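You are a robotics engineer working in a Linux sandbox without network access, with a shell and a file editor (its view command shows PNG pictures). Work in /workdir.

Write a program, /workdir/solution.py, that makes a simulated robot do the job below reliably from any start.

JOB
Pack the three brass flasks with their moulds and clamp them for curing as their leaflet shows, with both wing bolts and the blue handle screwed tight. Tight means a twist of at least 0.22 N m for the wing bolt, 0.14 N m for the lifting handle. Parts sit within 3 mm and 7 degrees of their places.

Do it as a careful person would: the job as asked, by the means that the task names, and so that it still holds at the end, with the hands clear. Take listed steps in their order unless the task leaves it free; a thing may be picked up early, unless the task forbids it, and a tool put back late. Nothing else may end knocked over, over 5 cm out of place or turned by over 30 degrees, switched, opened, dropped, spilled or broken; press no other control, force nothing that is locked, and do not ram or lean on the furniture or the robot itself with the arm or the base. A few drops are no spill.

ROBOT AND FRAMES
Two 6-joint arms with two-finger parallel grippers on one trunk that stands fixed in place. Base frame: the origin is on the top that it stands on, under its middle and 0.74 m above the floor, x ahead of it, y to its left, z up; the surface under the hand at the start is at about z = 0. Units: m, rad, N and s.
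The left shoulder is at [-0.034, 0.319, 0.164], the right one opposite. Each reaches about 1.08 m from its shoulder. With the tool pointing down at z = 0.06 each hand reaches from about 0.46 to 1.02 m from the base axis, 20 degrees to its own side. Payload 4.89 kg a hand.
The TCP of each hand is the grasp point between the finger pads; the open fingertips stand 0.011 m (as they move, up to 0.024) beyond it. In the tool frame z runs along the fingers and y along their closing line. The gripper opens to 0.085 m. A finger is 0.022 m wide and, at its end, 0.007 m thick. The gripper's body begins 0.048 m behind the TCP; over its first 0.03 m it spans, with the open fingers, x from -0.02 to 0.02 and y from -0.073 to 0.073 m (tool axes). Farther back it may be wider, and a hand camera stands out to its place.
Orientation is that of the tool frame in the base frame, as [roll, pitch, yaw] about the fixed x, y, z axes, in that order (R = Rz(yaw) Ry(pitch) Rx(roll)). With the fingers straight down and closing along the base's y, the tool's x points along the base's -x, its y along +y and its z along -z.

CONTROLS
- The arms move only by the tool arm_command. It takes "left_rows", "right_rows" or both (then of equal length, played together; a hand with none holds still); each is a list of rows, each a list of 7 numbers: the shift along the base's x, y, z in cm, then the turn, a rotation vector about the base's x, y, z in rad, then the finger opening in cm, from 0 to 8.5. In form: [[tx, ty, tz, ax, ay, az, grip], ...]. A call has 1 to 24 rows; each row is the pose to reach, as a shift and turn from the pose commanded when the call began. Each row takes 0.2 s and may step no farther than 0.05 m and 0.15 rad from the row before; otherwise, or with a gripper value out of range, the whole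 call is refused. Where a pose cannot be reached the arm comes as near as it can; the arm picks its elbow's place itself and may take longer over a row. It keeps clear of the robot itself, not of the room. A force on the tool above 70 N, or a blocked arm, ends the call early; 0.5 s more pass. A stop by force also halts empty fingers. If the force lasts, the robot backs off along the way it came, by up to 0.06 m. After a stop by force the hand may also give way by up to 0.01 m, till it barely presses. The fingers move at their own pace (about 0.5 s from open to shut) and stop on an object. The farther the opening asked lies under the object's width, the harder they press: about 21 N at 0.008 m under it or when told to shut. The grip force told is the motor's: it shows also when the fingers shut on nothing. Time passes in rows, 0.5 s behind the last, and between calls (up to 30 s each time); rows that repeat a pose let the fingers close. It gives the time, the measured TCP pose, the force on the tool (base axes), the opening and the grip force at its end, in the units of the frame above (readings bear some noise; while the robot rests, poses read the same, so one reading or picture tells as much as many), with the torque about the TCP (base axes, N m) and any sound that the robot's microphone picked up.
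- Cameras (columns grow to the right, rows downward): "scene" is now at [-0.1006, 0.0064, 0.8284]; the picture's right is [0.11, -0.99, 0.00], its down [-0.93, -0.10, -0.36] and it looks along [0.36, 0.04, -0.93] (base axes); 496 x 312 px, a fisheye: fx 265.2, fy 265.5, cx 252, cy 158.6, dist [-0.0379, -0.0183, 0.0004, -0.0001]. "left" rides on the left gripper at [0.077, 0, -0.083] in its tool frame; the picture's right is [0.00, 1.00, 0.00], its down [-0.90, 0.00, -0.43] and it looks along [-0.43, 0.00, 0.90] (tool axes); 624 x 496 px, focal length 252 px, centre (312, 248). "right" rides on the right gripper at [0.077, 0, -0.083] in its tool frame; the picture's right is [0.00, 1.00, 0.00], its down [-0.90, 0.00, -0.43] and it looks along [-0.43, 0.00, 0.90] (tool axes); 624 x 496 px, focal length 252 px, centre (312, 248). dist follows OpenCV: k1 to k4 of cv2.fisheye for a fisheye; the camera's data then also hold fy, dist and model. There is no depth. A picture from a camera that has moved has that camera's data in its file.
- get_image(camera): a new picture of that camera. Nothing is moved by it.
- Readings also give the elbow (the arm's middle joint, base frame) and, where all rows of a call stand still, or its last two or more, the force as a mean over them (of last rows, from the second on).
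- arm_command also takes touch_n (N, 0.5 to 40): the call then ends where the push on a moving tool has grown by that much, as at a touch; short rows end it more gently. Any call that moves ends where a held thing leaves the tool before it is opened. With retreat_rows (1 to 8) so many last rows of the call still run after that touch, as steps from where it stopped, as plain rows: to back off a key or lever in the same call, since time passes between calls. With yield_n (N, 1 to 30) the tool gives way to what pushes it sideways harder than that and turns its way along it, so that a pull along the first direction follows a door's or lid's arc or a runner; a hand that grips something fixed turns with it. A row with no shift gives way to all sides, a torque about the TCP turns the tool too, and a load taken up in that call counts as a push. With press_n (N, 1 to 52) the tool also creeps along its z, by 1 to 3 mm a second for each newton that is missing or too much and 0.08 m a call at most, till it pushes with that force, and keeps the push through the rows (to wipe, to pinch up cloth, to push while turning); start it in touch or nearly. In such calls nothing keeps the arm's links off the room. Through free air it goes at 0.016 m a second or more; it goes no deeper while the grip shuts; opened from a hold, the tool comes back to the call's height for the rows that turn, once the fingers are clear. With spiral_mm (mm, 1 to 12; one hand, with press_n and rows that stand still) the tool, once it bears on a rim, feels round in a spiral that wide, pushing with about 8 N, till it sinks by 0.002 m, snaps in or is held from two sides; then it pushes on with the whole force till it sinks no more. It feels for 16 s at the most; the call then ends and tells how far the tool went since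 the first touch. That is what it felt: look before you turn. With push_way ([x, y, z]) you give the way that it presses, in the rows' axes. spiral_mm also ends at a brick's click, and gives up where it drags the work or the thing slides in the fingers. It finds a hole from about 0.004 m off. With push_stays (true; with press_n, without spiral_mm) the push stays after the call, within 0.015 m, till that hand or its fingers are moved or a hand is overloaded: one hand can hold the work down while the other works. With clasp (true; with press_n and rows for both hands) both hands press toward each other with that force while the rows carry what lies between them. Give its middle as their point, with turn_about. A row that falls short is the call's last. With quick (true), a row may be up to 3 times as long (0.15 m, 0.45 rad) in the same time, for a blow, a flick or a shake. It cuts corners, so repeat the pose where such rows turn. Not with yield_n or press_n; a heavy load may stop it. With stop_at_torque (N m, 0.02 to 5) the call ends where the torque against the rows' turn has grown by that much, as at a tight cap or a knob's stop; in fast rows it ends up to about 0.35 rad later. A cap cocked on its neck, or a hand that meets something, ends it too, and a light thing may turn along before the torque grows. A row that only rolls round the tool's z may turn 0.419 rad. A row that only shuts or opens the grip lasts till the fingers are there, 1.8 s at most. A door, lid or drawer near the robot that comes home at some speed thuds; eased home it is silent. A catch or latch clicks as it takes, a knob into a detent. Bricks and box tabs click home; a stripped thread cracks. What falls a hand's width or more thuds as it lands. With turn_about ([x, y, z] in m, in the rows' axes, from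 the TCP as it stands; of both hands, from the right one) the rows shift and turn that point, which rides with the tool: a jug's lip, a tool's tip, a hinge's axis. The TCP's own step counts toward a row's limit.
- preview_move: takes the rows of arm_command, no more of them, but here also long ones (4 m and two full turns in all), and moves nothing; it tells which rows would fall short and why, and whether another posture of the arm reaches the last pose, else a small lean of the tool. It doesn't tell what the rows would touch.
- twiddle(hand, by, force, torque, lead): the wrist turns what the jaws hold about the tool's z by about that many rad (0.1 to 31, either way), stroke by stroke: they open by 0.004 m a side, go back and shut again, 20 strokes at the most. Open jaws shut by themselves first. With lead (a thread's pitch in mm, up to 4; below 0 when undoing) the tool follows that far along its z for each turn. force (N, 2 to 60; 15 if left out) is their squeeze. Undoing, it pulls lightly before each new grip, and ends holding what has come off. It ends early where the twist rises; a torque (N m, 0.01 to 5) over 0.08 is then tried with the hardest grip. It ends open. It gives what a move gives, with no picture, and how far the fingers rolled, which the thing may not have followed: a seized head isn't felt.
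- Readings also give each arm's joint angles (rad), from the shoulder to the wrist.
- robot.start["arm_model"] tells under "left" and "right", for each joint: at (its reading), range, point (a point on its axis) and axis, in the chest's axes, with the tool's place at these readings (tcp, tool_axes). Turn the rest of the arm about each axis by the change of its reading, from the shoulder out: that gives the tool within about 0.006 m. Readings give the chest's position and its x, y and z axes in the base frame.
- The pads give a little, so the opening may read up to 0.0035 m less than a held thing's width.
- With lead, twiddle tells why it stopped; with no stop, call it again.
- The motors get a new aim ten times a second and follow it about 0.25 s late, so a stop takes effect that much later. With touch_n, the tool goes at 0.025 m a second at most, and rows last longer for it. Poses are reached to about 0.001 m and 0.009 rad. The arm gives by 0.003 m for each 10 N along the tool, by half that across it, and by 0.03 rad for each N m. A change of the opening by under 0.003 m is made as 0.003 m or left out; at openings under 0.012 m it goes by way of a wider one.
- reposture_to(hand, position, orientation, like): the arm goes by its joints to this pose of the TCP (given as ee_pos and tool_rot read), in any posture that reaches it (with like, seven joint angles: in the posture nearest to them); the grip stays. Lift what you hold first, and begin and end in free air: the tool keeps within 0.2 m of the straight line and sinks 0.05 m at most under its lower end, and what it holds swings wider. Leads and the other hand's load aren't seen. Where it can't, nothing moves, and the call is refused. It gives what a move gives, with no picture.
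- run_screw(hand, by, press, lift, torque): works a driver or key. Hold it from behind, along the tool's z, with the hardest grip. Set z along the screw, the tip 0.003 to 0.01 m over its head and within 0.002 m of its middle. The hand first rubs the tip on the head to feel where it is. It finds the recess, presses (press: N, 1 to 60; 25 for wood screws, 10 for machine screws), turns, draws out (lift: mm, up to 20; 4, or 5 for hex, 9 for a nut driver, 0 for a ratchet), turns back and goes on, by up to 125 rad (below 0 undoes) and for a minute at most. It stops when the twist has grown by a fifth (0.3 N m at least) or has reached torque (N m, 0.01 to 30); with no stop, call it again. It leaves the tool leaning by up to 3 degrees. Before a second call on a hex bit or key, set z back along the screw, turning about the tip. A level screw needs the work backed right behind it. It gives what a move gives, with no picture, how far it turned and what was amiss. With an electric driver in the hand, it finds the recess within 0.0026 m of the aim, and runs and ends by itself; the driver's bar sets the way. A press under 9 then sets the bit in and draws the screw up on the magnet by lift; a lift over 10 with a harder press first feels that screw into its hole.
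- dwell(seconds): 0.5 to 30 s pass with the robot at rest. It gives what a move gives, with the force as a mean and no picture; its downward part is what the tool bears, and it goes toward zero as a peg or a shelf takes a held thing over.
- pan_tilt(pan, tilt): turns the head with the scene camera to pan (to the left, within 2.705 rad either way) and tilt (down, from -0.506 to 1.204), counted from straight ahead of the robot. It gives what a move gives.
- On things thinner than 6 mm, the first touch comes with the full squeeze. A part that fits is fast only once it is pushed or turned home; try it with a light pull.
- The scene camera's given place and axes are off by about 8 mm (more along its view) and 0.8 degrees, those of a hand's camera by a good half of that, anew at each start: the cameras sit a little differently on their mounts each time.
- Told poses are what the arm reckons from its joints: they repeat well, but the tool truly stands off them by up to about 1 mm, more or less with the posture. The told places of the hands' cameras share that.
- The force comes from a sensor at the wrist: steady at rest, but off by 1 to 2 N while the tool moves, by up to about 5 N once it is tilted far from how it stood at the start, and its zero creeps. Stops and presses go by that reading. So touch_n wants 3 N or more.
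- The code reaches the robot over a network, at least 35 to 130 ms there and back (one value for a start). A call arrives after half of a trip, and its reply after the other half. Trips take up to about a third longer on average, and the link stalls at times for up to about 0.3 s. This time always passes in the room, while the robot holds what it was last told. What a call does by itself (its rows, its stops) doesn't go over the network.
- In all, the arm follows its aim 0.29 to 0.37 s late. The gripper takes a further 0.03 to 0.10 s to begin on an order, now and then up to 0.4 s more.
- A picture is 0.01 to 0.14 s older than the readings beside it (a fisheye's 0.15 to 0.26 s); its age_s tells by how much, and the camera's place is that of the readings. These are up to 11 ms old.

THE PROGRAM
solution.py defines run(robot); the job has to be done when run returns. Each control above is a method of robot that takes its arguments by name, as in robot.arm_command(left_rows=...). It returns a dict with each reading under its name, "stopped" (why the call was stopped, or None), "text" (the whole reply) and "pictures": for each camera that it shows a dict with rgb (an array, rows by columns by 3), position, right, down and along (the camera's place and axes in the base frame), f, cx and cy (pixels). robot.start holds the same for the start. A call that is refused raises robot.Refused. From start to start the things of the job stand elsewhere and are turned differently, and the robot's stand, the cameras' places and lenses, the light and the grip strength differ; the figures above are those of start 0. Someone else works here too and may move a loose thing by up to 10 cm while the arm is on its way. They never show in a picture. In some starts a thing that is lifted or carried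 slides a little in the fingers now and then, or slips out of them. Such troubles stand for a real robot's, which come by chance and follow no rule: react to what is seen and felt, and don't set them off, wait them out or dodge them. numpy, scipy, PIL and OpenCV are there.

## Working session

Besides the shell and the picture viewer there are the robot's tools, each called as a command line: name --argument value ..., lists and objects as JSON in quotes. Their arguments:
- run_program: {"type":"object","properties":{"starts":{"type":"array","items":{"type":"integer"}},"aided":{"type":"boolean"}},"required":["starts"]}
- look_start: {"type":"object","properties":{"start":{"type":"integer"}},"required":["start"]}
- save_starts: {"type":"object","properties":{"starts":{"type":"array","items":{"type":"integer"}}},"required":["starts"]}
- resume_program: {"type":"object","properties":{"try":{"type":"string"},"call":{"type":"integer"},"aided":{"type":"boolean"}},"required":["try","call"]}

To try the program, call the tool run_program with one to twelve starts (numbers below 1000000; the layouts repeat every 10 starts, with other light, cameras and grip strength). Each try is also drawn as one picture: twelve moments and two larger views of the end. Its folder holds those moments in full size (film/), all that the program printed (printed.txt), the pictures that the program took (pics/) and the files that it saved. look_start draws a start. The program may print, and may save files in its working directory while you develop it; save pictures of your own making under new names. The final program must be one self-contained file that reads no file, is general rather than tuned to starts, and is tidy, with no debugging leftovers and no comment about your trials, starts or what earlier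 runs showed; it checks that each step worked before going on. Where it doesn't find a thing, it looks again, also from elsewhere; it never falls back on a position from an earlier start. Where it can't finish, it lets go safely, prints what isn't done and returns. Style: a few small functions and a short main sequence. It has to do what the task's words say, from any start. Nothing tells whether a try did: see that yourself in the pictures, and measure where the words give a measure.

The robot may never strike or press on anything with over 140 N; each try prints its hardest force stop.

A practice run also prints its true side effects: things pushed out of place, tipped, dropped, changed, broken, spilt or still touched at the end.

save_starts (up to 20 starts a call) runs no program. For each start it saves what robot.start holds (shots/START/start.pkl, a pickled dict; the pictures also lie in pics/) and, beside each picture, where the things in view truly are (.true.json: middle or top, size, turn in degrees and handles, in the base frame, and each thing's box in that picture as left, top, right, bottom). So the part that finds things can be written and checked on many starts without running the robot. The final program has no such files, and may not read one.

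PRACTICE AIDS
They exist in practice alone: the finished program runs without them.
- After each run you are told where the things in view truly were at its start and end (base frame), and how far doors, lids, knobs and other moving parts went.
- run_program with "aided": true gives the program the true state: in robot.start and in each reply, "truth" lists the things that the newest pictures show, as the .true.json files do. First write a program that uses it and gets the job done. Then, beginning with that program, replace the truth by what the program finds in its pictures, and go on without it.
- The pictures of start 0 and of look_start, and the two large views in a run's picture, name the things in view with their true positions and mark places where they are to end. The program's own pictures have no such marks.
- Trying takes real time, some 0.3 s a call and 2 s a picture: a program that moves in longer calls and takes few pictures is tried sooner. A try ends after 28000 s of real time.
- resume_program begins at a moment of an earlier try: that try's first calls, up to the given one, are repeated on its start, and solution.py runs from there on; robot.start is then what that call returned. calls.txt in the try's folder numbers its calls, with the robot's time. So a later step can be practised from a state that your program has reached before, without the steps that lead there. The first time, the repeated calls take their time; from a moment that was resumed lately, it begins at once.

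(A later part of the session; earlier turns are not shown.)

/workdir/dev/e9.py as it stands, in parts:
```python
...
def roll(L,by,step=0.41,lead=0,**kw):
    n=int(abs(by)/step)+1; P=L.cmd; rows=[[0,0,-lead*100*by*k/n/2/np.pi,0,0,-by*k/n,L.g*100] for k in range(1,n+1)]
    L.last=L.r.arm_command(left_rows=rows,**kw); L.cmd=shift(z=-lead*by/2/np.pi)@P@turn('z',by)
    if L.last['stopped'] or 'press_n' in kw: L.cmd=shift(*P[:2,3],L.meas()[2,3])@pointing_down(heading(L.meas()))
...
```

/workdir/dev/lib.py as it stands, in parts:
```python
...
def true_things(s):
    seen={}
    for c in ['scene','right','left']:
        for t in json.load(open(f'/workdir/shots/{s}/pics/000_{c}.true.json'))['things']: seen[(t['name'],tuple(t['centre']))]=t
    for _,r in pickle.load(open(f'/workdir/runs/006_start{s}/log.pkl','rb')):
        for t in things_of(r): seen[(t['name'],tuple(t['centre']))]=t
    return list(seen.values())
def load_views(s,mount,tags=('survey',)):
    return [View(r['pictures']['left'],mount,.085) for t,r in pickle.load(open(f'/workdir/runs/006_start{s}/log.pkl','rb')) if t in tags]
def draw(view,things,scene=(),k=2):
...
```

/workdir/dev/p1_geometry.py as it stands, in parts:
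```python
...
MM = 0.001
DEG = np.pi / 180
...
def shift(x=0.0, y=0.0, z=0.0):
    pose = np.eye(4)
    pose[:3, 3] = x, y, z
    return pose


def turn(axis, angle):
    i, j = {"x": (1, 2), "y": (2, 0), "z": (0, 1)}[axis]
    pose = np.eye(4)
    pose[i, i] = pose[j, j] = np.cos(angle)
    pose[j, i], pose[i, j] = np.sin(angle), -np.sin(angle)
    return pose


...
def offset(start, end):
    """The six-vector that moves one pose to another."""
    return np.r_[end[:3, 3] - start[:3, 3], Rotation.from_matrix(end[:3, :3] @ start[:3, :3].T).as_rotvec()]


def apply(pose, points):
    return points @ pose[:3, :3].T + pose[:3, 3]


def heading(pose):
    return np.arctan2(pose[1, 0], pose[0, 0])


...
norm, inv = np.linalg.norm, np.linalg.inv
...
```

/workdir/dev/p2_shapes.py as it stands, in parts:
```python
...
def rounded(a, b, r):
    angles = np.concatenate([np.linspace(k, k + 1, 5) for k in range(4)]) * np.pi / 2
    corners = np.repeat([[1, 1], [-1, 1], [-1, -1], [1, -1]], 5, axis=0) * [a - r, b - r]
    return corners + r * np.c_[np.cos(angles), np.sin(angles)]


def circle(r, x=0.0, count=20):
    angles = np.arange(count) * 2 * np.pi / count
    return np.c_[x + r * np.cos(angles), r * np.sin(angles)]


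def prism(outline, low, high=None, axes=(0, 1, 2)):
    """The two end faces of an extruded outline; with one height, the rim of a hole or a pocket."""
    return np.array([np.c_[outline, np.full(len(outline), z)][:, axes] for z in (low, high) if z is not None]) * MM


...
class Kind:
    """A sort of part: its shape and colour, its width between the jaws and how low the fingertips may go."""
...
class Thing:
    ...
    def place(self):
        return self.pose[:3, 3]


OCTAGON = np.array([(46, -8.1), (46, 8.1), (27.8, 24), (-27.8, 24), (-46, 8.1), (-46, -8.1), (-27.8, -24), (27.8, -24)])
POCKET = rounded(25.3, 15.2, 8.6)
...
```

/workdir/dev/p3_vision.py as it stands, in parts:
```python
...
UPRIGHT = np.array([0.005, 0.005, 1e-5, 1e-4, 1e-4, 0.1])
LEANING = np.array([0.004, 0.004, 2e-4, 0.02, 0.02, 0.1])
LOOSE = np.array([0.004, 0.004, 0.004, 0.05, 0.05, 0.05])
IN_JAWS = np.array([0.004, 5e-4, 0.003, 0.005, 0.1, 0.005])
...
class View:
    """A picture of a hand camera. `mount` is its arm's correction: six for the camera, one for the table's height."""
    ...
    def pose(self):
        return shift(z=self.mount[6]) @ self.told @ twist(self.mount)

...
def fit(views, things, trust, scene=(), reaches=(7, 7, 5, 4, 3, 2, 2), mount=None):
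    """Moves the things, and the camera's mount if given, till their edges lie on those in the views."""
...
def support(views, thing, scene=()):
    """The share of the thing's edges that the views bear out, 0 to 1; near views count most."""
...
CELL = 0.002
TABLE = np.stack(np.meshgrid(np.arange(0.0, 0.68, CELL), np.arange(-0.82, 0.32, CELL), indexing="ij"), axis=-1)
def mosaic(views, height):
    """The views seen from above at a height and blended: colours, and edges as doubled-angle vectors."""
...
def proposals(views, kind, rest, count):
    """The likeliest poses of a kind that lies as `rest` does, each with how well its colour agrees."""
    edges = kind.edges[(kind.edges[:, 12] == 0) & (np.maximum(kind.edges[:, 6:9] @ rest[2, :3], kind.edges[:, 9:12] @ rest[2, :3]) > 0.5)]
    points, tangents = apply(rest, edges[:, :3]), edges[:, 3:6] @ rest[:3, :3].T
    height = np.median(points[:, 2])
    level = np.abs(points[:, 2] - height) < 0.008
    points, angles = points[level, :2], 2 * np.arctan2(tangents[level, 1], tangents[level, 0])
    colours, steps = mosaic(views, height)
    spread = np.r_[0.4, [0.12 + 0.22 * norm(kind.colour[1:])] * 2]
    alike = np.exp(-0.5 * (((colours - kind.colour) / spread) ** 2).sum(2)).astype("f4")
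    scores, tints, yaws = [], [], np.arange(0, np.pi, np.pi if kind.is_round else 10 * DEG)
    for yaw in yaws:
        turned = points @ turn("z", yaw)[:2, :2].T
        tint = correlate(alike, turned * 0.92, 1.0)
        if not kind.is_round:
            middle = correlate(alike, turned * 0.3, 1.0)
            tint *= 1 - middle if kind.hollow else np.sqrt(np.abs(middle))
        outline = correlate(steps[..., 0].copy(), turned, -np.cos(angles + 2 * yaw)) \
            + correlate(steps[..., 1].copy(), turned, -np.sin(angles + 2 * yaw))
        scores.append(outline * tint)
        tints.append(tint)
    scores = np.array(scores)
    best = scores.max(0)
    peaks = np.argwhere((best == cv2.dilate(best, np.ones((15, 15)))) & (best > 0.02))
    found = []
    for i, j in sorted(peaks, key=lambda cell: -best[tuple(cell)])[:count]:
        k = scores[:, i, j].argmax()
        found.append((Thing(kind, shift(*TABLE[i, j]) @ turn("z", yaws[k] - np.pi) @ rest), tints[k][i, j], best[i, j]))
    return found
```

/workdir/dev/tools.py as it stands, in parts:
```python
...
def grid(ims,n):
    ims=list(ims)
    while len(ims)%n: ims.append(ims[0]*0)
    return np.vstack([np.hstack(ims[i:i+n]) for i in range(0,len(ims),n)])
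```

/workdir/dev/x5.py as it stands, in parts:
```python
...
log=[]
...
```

```bash
cd /workdir/dev; python - <<'E'
s=open('p2_shapes.py').read()
s=s[:s.index('OCTAGON = ')]+'''OCTAGON = np.array([(45.8, -8.1), (45.8, 8.1), (27.8, 23.9), (-27.8, 23.9),
                    (-45.8, 8.1), (-45.8, -8.1), (-27.8, -23.9), (27.8, -23.9)])
POCKET = rounded(25.3, 15.2, 8.9)
WING = np.array([(-8.2, 132), (8.2, 132), (21.8, 145), (21.8, 152), (19.6, 154.2), (-19.6, 154.2), (-21.8, 152), (-21.8, 145)])
POSTS, RACK_HOLES, PINS = (-60, 60), (-52.2, 52.2), (-38.5, 38.5)
BRASS, STEEL = (-0.25, 0.8, -0.17), (0.0, 0.0, 0.0)

BASE = Kind("base", STEEL, [prism(rounded(73.8, 35.9, 11.7), 0, 14), prism(POCKET, 14)]
            + [prism(circle(9, x), 14, 62.4) for x in POSTS] + [prism(circle(6.6, x), 62.4) for x in POSTS])
LOWER = Kind("lower half", BRASS, [prism(OCTAGON, 3.1, 18.8), prism(rounded(30.8, 20.7, 13.2), 18.8)]
             + [prism(circle(2.4, x, 8), 18.8, 29.3) for x in PINS], width=48, tip=5)
UPPER = Kind("upper half", BRASS, [prism(OCTAGON, 0, 17.9), prism(rounded(29.9, 19.9, 12.5), 17.9)]
             + [prism(circle(2.8, x, 8), 17.9) for x in PINS], width=48, tip=3, hollow=True)
LID = Kind("lid", BRASS, [prism(OCTAGON, 3.8, 12.1), prism(POCKET, 12.1)], width=48, tip=4.2)
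MOULDS = [Kind(f"{name} mould", colour, [prism(rounded(29.5, 19.4, 12.8), 0, 19.2)], width=38.5, tip=13)
          for name, colour in (("yellow", (0.0, 0.95, -0.28)), ("blue", (0.0, -0.39, 0.08)), ("pink", (0.15, 0.44, 0.16)))]
PLATE = Kind("pressure plate", (-0.8, 0.0, 0.0), [prism(rounded(74.5, 18.8, 10.7), 3.2, 14.1), prism(circle(4.4, 0, 12), 14.1)]
             + [prism(circle(5.9, x, 12), 14.1, 20) for x in POSTS] + [prism(circle(4.5, x, 12), 20) for x in POSTS],
             width=38, tip=4.5)
SPRING = Kind("spring", (-0.4, 1.0, 0.45), [prism(circle(10), 0, 25.6), prism(circle(6.8), 25.6)],
              width=20, tip=9, is_round=True)
HANDLE = Kind("handle", (-0.4, -1.1, 0.0), [prism(circle(17), 42, 58), prism(circle(5, 0, 12), 8, 42),
                                            prism(circle(6.5), 7, 8), prism(circle(3.8, 0, 12), 0, 7)],
              width=34, tip=42, is_round=True)
BOLT = Kind("wing bolt", STEEL, [prism(WING, -2.9, 2.9, axes=(2, 0, 1)), prism(circle(6, 0, 12), 132, 145.5),
                                 prism(circle(10.7), 130, 132), prism(circle(3.8, 0, 12), 0, 130)], width=44, tip=142)
RACK = Kind("rack", STEEL, [prism(rounded(70.1, 22.2, 4.3), 0, 33.6)]
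            + [prism(circle(4.3, x, 12), 33.6) for x in (0, *RACK_HOLES)])
'''
open('p2_shapes.py','w').write(s)
E
cat > t5.py <<'E'
from lib import *
ims=[]; M={}
for s in range(10):
    mount=np.zeros(7); V=load_views(s,mount)
    A=[th for kind,n in [(UPPER,3),(MOULDS[1],1),(MOULDS[2],1),(PLATE,1),(BASE,1)] for th,_,_ in proposals(V,kind,np.eye(4),n)]
    fit(V,A,UPRIGHT,A,(9,9,7,6,5,4,3,3),mount)
    V2=V+load_views(s,mount,('calib',)); fit(V2,A,UPRIGHT,A,(9,7,6,5,4,3,2,2,2),mount); M[s]=mount
    out=[]
    for th,tint,sc in proposals(V,RACK,np.eye(4),6):
        fit(V2,[th],UPRIGHT,reaches=(5,4,3,2,2)); out.append('%.2f/%.2f/%.2f (%.3f,%.3f,%.0f)'%(sc,tint,support(V2,th),*th.place[:2],heading(th.pose)/DEG))
    print(s,(mount*1000).round(1),out[:4])
    c,_=mosaic(V,0); ims.append(np.clip(128+c[::-1,::-1,0]*150,0,255).astype('u1'))
pickle.dump(M,open('../tmp/mounts.pkl','wb'))
cv2.imwrite('../tmp/a.png',grid(ims[:9],3))
E
python t5.py
```

```text
0 [-1.7  0.4  5.7  4.2  1.9 -1.3  1. ] ['0.30/0.89/0.21 (0.492,-0.218,-90)', '0.24/0.97/0.22 (0.409,0.226,-90)', '0.23/0.86/0.27 (0.449,-0.495,180)', '0.22/0.87/0.25 (0.277,-0.136,-93)']
1 [ 0.2 -2.  -2.7 -3.9 -2.   0.8  1.9] ['0.26/0.92/0.23 (0.273,-0.492,179)', '0.25/0.85/0.26 (0.280,-0.156,-91)', '0.23/0.89/0.26 (0.468,-0.494,180)', '0.23/0.97/0.22 (0.567,0.146,180)']
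2 [-2.1  2.  -5.1 -0.4 -1.4  0.2  0.6] ['0.25/0.89/0.38 (0.265,-0.157,-109)', '0.23/0.90/0.28 (0.200,-0.298,-100)', '0.21/0.89/0.37 (0.242,-0.151,-108)', '0.20/0.93/0.31 (0.408,0.226,-101)']
3 [ -2.5   2.3   5.2  -3.6  10.7 -10.8   1.5] ['0.33/0.95/0.30 (0.354,-0.160,-89)', '0.23/0.83/0.30 (0.282,-0.445,-90)', '0.22/0.86/0.33 (0.298,-0.163,-91)', '0.22/0.83/0.35 (0.274,-0.163,-91)']
4 [ 2.9 -3.8 11.  -1.1 -7.2  1.9  1.5] ['0.34/0.96/0.26 (0.323,-0.168,-90)', '0.25/0.88/0.24 (0.496,-0.102,-90)', '0.23/0.96/0.29 (0.408,0.214,-90)', '0.22/0.77/0.32 (0.270,-0.160,-91)']
5 [ 1.7  1.6  5.3 -8.9 -1.1 -3.7  1.2] ['0.24/0.95/0.23 (0.268,-0.002,-90)', '0.22/0.86/0.33 (0.276,-0.164,-89)', '0.22/0.84/0.31 (0.254,-0.166,-89)', '0.21/0.73/0.37 (0.564,0.214,-169)']
6 [-0.5  2.5 -5.3  0.1 -5.4  3.4  1.3] ['0.31/0.89/0.22 (0.345,-0.351,-88)', '0.30/0.87/0.26 (0.297,-0.355,-80)', '0.26/0.84/0.24 (0.273,-0.357,-80)', '0.25/0.91/0.24 (0.398,0.251,-90)']
7 [-1.1 -2.9 -2.  -2.7  4.1  9.8  0.9] ['0.26/0.96/0.22 (0.410,0.222,-90)', '0.25/0.94/0.21 (0.309,-0.493,180)', '0.24/0.90/0.18 (0.266,-0.443,-90)', '0.23/0.79/0.21 (0.168,-0.442,-100)']
8 [ 1.7  4.4 -3.6  1.1  2.3 -1.7  0.1] ['0.24/0.89/0.31 (0.323,-0.162,-91)', '0.23/0.92/0.22 (0.268,-0.494,180)', '0.23/0.91/0.22 (0.246,-0.494,179)', '0.22/0.92/0.21 (0.298,-0.494,180)']
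9 [ 3.9 -3.3 -1.3 -0.5  4.2 -1.2  1.5] ['0.27/0.77/0.34 (0.503,-0.150,-90)', '0.25/0.88/0.32 (0.274,-0.158,-100)', '0.24/0.89/0.31 (0.250,-0.159,-99)', '0.24/0.91/0.26 (0.258,-0.308,-90)']
```

View /workdir/tmp/a.png

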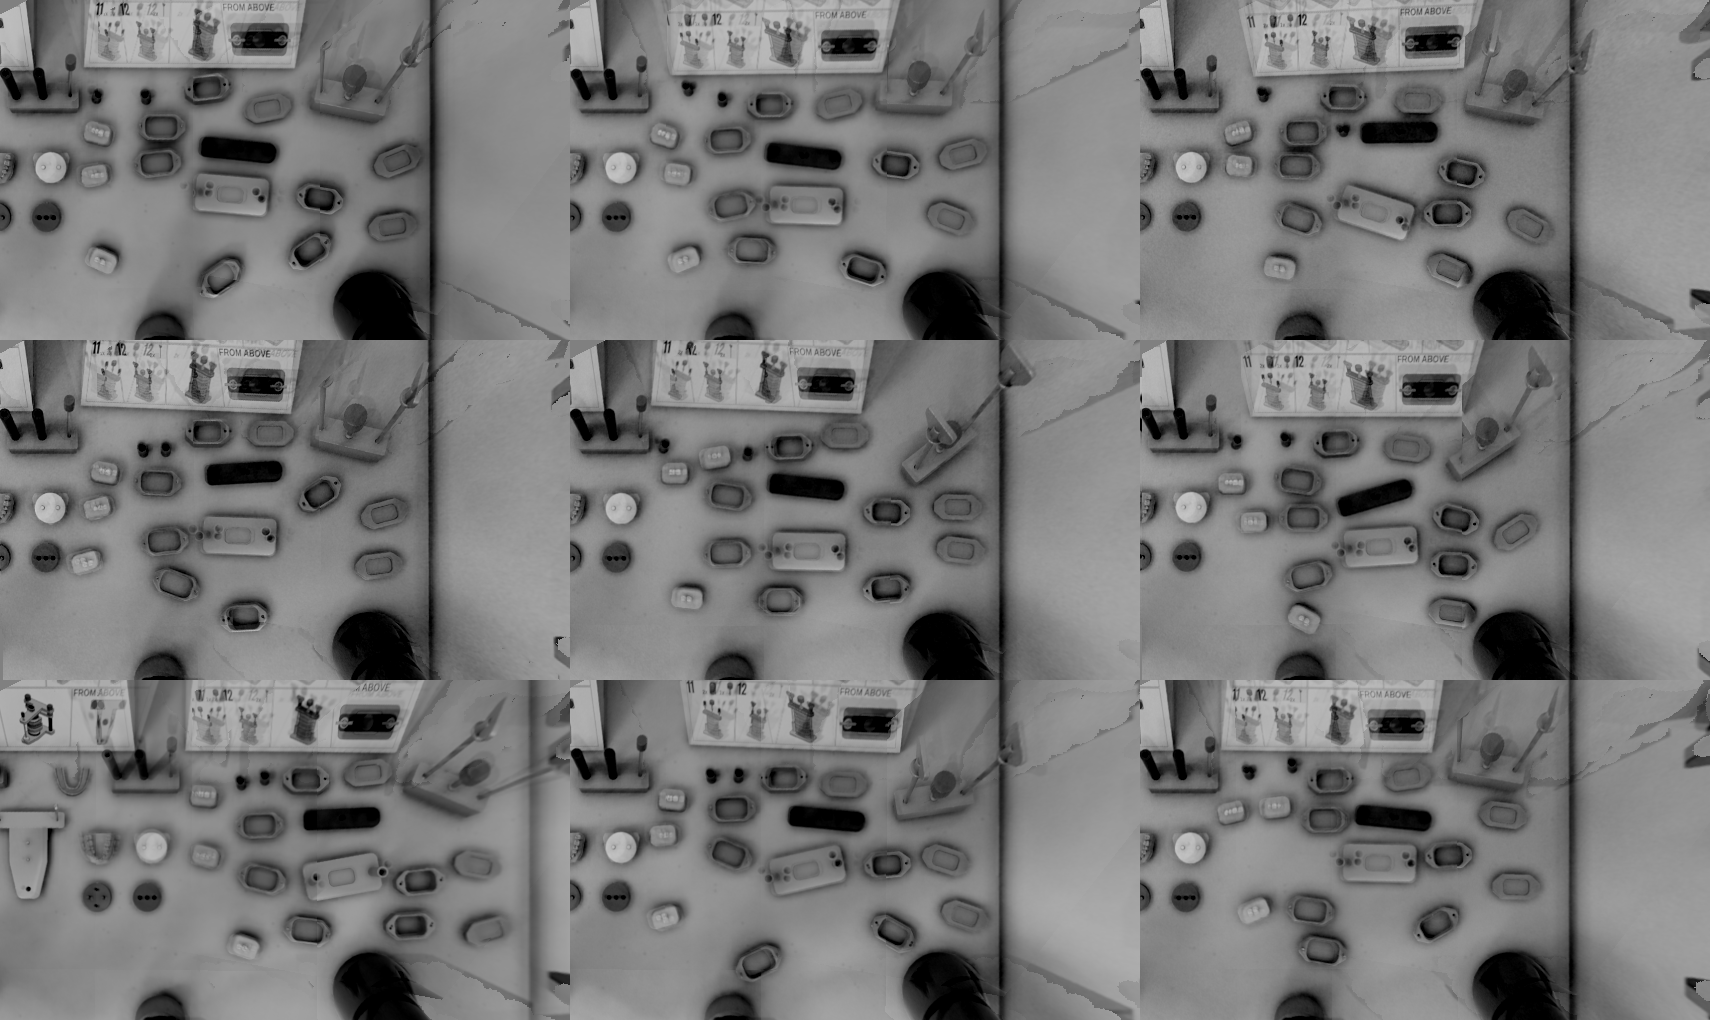

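```bash
cd /workdir/dev; python - <<'E'
s=open('p3_vision.py').read()
s=s.replace("rest), tints[k][i, j], best[i, j]))","rest), tints[k][i, j]))")
s+='''

IN_RACK = {HANDLE: shift(z=0.027), BOLT: shift(z=0.004)}


def identify(views, kinds, scene=(), least=0.33):
    """Finds things of the listed kinds clear of those in the scene; each place goes to the kind that fits it best."""
    rated = []
    for kind in dict.fromkeys(kinds):
        for thing, tint in proposals(views, kind, IN_RACK.get(kind, np.eye(4)), 7 if kind.colour[1] > 0.7 else 4):
            fit(views, [thing], UPRIGHT, scene, reaches=(5, 5, 4, 3, 2))
            rated.append((support(views, thing, scene) * min(1.0, tint / 0.45), thing))
    found, wanted = [], list(kinds)
    for score, thing in sorted(rated, key=lambda pair: -pair[0]):
        if score > least and thing.kind in wanted and all(norm((thing.place - other.place)[:2]) > 0.025
                                                          for other in [*scene, *found]):
            found.append(thing)
            wanted.remove(thing.kind)
            thing.score = score
    return found


def best_fit(views, kind, poses, trust, scene):
    """The thing that the views bear out best, fitted from each of the poses, and its support."""
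    things = [Thing(kind, pose) for pose in poses]
    for thing in things:
        fit(views, [thing], trust, scene)
    return max(((thing, support(views, thing, scene)) for thing in things), key=lambda pair: pair[1])


def rack_round(views, handle):
    """The grey rack shows poorly from afar, so it is sought round the blue handle that stands in its middle."""
    poses = [shift(*handle.place[:2]) @ turn("z", -yaw) for yaw in np.arange(0, np.pi, 10 * DEG)]
    return best_fit(views, RACK, poses, UPRIGHT * [0.3, 0.3, 1, 1, 1, 1], [handle])


def boundary(brightness, middle, yaws, least):
    """The nearest long straight edge on the table beyond `least`, as a frame on it with x pointing outward."""
    gaps, along = np.meshgrid(np.arange(least, least + 0.25, CELL), np.arange(-0.14, 0.14, 0.005), indexing="ij")
    frames, steps = [shift(*middle) @ turn("z", yaw) for yaw in yaws], []
    for frame in frames:
        cells = (apply(frame, np.dstack([gaps, along, 0 * gaps]))[..., :2] - TABLE[0, 0]) / CELL
        band = cv2.remap(brightness, cells[..., ::-1].astype("f4"), None, cv2.INTER_LINEAR, borderMode=cv2.BORDER_REPLICATE)
        steps.append(np.abs(np.median(band[2:] - band[:-2], axis=1)))
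    strongest = np.max(steps, axis=0)
    peaks = np.flatnonzero((strongest > 0.5 * strongest.max()) & (strongest >= np.roll(strongest, -1)))
    return frames[np.argmax(steps, axis=0)[peaks[0]]] @ shift(x=gaps[peaks[0] + 1, 0])
'''
open('p3_vision.py','w').write(s)
E
cat > t6.py <<'E'
from lib import *
KIT=[BASE,PLATE,HANDLE,*MOULDS,*[LOWER,UPPER,LID]*3,SPRING,SPRING]
KEY={'base':'base','lower half':'lower','upper half':'upper','lid':'lid','pressure plate':'plate','spring':'spring','handle':'handle','rack':'rack'}
M=pickle.load(open('../tmp/mounts.pkl','rb')); W={}
for s in range(10):
    T=true_things(s); V=load_views(s,M[s],('survey','calib')); t0=time.time()
    F=identify(V,KIT); out=[]
    for th in F:
        d=min([norm(np.array(t['centre'][:2])-th.place[:2]) for t in T if KEY.get(th.kind.name,'mould') in t['name']]+[.999])
        if d>.002 or th.score<.55: out.append('%s %.2f d%.0f'%(th.kind.name,th.score,d*1000))
    h=[t for t in F if t.kind is HANDLE][0]; rack,sc=rack_round(V,h); base=[t for t in F if t.kind is BASE][0]
    bolts=[Thing(BOLT,rack.pose@shift(x*MM)@IN_RACK[BOLT]) for x in RACK_HOLES]; fit(V,bolts,LEANING,[rack,h,*bolts])
    lum=mosaic(V,0)[0][...,0].copy(); pts=np.vstack([apply(t.pose,t.kind.points) for t in F])
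    wall=boundary(lum,(.38,base.place[1]),[-np.pi/2],base.place[1]-pts[:,1].min()); board=boundary(lum,(base.place[0],base.place[1]+.08),np.arange(-6,6.1,.75)*DEG,.15)
    print(s,len(F),out,'rack %.2f (%.3f,%.3f,%.0f)'%(sc,*rack.place[:2],heading(rack.pose)/DEG),['%.2f %.0f'%(support(V,b),heading(inv(rack.pose)@b.pose)/DEG) for b in bolts],'wall %.3f board %.3f %.1f'%(wall[1,3],board[0,3],heading(board)/DEG),'%.0f s'%(time.time()-t0))
    W[s]=([(t.kind.name,t.pose) for t in F+[rack]+bolts],wall,board)
pickle.dump(W,open('../tmp/worlds.pkl','wb'))
E
python t6.py
cat > t7.py <<'E'
from lib import *
mount=pickle.load(open('../tmp/mounts.pkl','rb'))[0]
ld=lambda n: pickle.load(open(f'../runs/{n}/log.pkl','rb'))
C=ld('007_start0')+ld('008_start0')[1:5]; B=shift(.2888,-.1431)@turn('z',-95*DEG); sc=[Thing(BASE,B)]; ims=[]
seq=[(K,z+.043*k) for k in range(3) for K,z in((LOWER,.011),(MOULDS[k],.018),(UPPER,.030),(LID,.045))]+[(PLATE,.140)]
for n,(K,z) in enumerate(seq):
    vs=[View(r['pictures']['left'],mount,r['last']['left_grip_width']) for _,r in C[4*n:4*n+4]]
    N=B@shift(z=z); h=Thing(K,shift(z=.035-(z-[.011,.017,.029,.043][n%4]-.041*(n//4) if n<12 else 0))@N); h0=h.pose; fit([vs[1]],[h],IN_JAWS)
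    t=Thing(K,N); fit([vs[3]],[t],LOOSE,sc)
    print('%-14s held'%K.name,((inv(h0)@h.pose)[:3,3]*1000).round(1),(offset(h0,h.pose)[3:]/DEG).round(1),'%.2f'%support([vs[1]],h),' after',((inv(N)@t.pose)[:3,3]*1000).round(1),(offset(N,t.pose)[3:]/DEG).round(1),'%.2f'%support([vs[3]],t,sc))
    if n<4: ims+=[draw(vs[1],[h])[200:760,344:904],draw(vs[3],[t],sc)[200:760,344:904]]
    sc.append(t)
cv2.imwrite('../tmp/a.png',cv2.resize(grid(ims[::2]+ims[1::2],4),None,fx=.8,fy=.8,interpolation=cv2.INTER_AREA))
E
python t7.py
```

```text
0 17 ['handle 0.39 d999'] rack 0.63 (0.467,-0.372,-101) ['0.69 -1', '0.68 -1'] wall -0.541 board 0.545 0.8 12 s
lower half     held [ 0.3 -0.6 -0.1] [ 0.  -0.   0.2] 0.67  after [ 0.2 -0.7  0.4] [0.2 0.4 0.2] 0.73
yellow mould   held [ 1.3 -0.3 -1.3] [-1.2  0.1 -0. ] 0.71  after [ 1.5 -0.4 -0.6] [-1.3 -0.1 -0.2] 0.83
upper half     held [ 0.2 -0.3 -0.4] [-0.6  0.1 -0.3] 0.76  after [ 1.  -0.3 -1.8] [-1.7  0.5 -0.6] 0.74
lid            held [ 0.2 -0.5  0.1] [-0.5  0.1  0. ] 0.79  after [ 0.6 -0.6 -0.6] [-1.   0.1 -0.1] 0.83
lower half     held [ 0.3 -0.  -0.1] [0.3 0.  0. ] 0.63  after [ 0.8 -0.3 -0.3] [-0.7  0.2  0. ] 0.73
blue mould     held [ 0.2 -0.8 -0.6] [-0.7  0.1  0.1] 0.78  after [-1.2 -0.9  2.4] [0.6 0.1 0. ] 0.93
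upper half     held [ 0.7 -0.4 -0.5] [-0.8  0.1 -0.3] 0.74  after [ 1.  -0.4 -1.8] [-1.3  0.3 -0.8] 0.78
lid            held [ 0.4 -0.8  0.3] [-0.  0. -0.] 0.75  after [ 0.3 -0.5 -0.2] [ 0.  -0.4 -0.1] 0.79
lower half     held [ 0.2 -0.1  0.1] [0.3 0.1 0.1] 0.67  after [ 1.  -0.4  0.2] [ 0.5  1.3 -0. ] 0.75
pink mould     held [ 0.1 -0.9 -0.5] [-1.1  0.1  0.1] 0.69  after [-0.5 -0.8  1. ] [ 0.1  0.3 -0.1] 0.94
upper half     held [ 0.5 -0.8 -0.8] [-0.7  0.1 -0.4] 0.77  after [ 1.8 -0.3 -2. ] [-1.7  0.6 -0.8] 0.79
lid            held [ 2.  -0.6  0.2] [-0.2 -0.   0.2] 0.73  after [ 1.7 -0.4 -0.7] [-0.3 -0.5  0.1] 0.87
pressure plate held [-0.5 -0.3  0.3] [-0.2  0.  -0.3] 0.66  after [-0.3 -0.6  1. ] [ 0.1  1.3 -0.4] 0.73Traceback (most recent call last):
  File "/workdir/dev/t6.py", line 11, in <module>
    h=[t for t in F if t.kind is HANDLE][0]; rack,sc=rack_round(V,h); base=[t for t in F if t.kind is BASE][0]
      ~~~~~~~~~~~~~~~~~~~~~~~~~~~~~~~~~~^^^
IndexError: list index out of range
```

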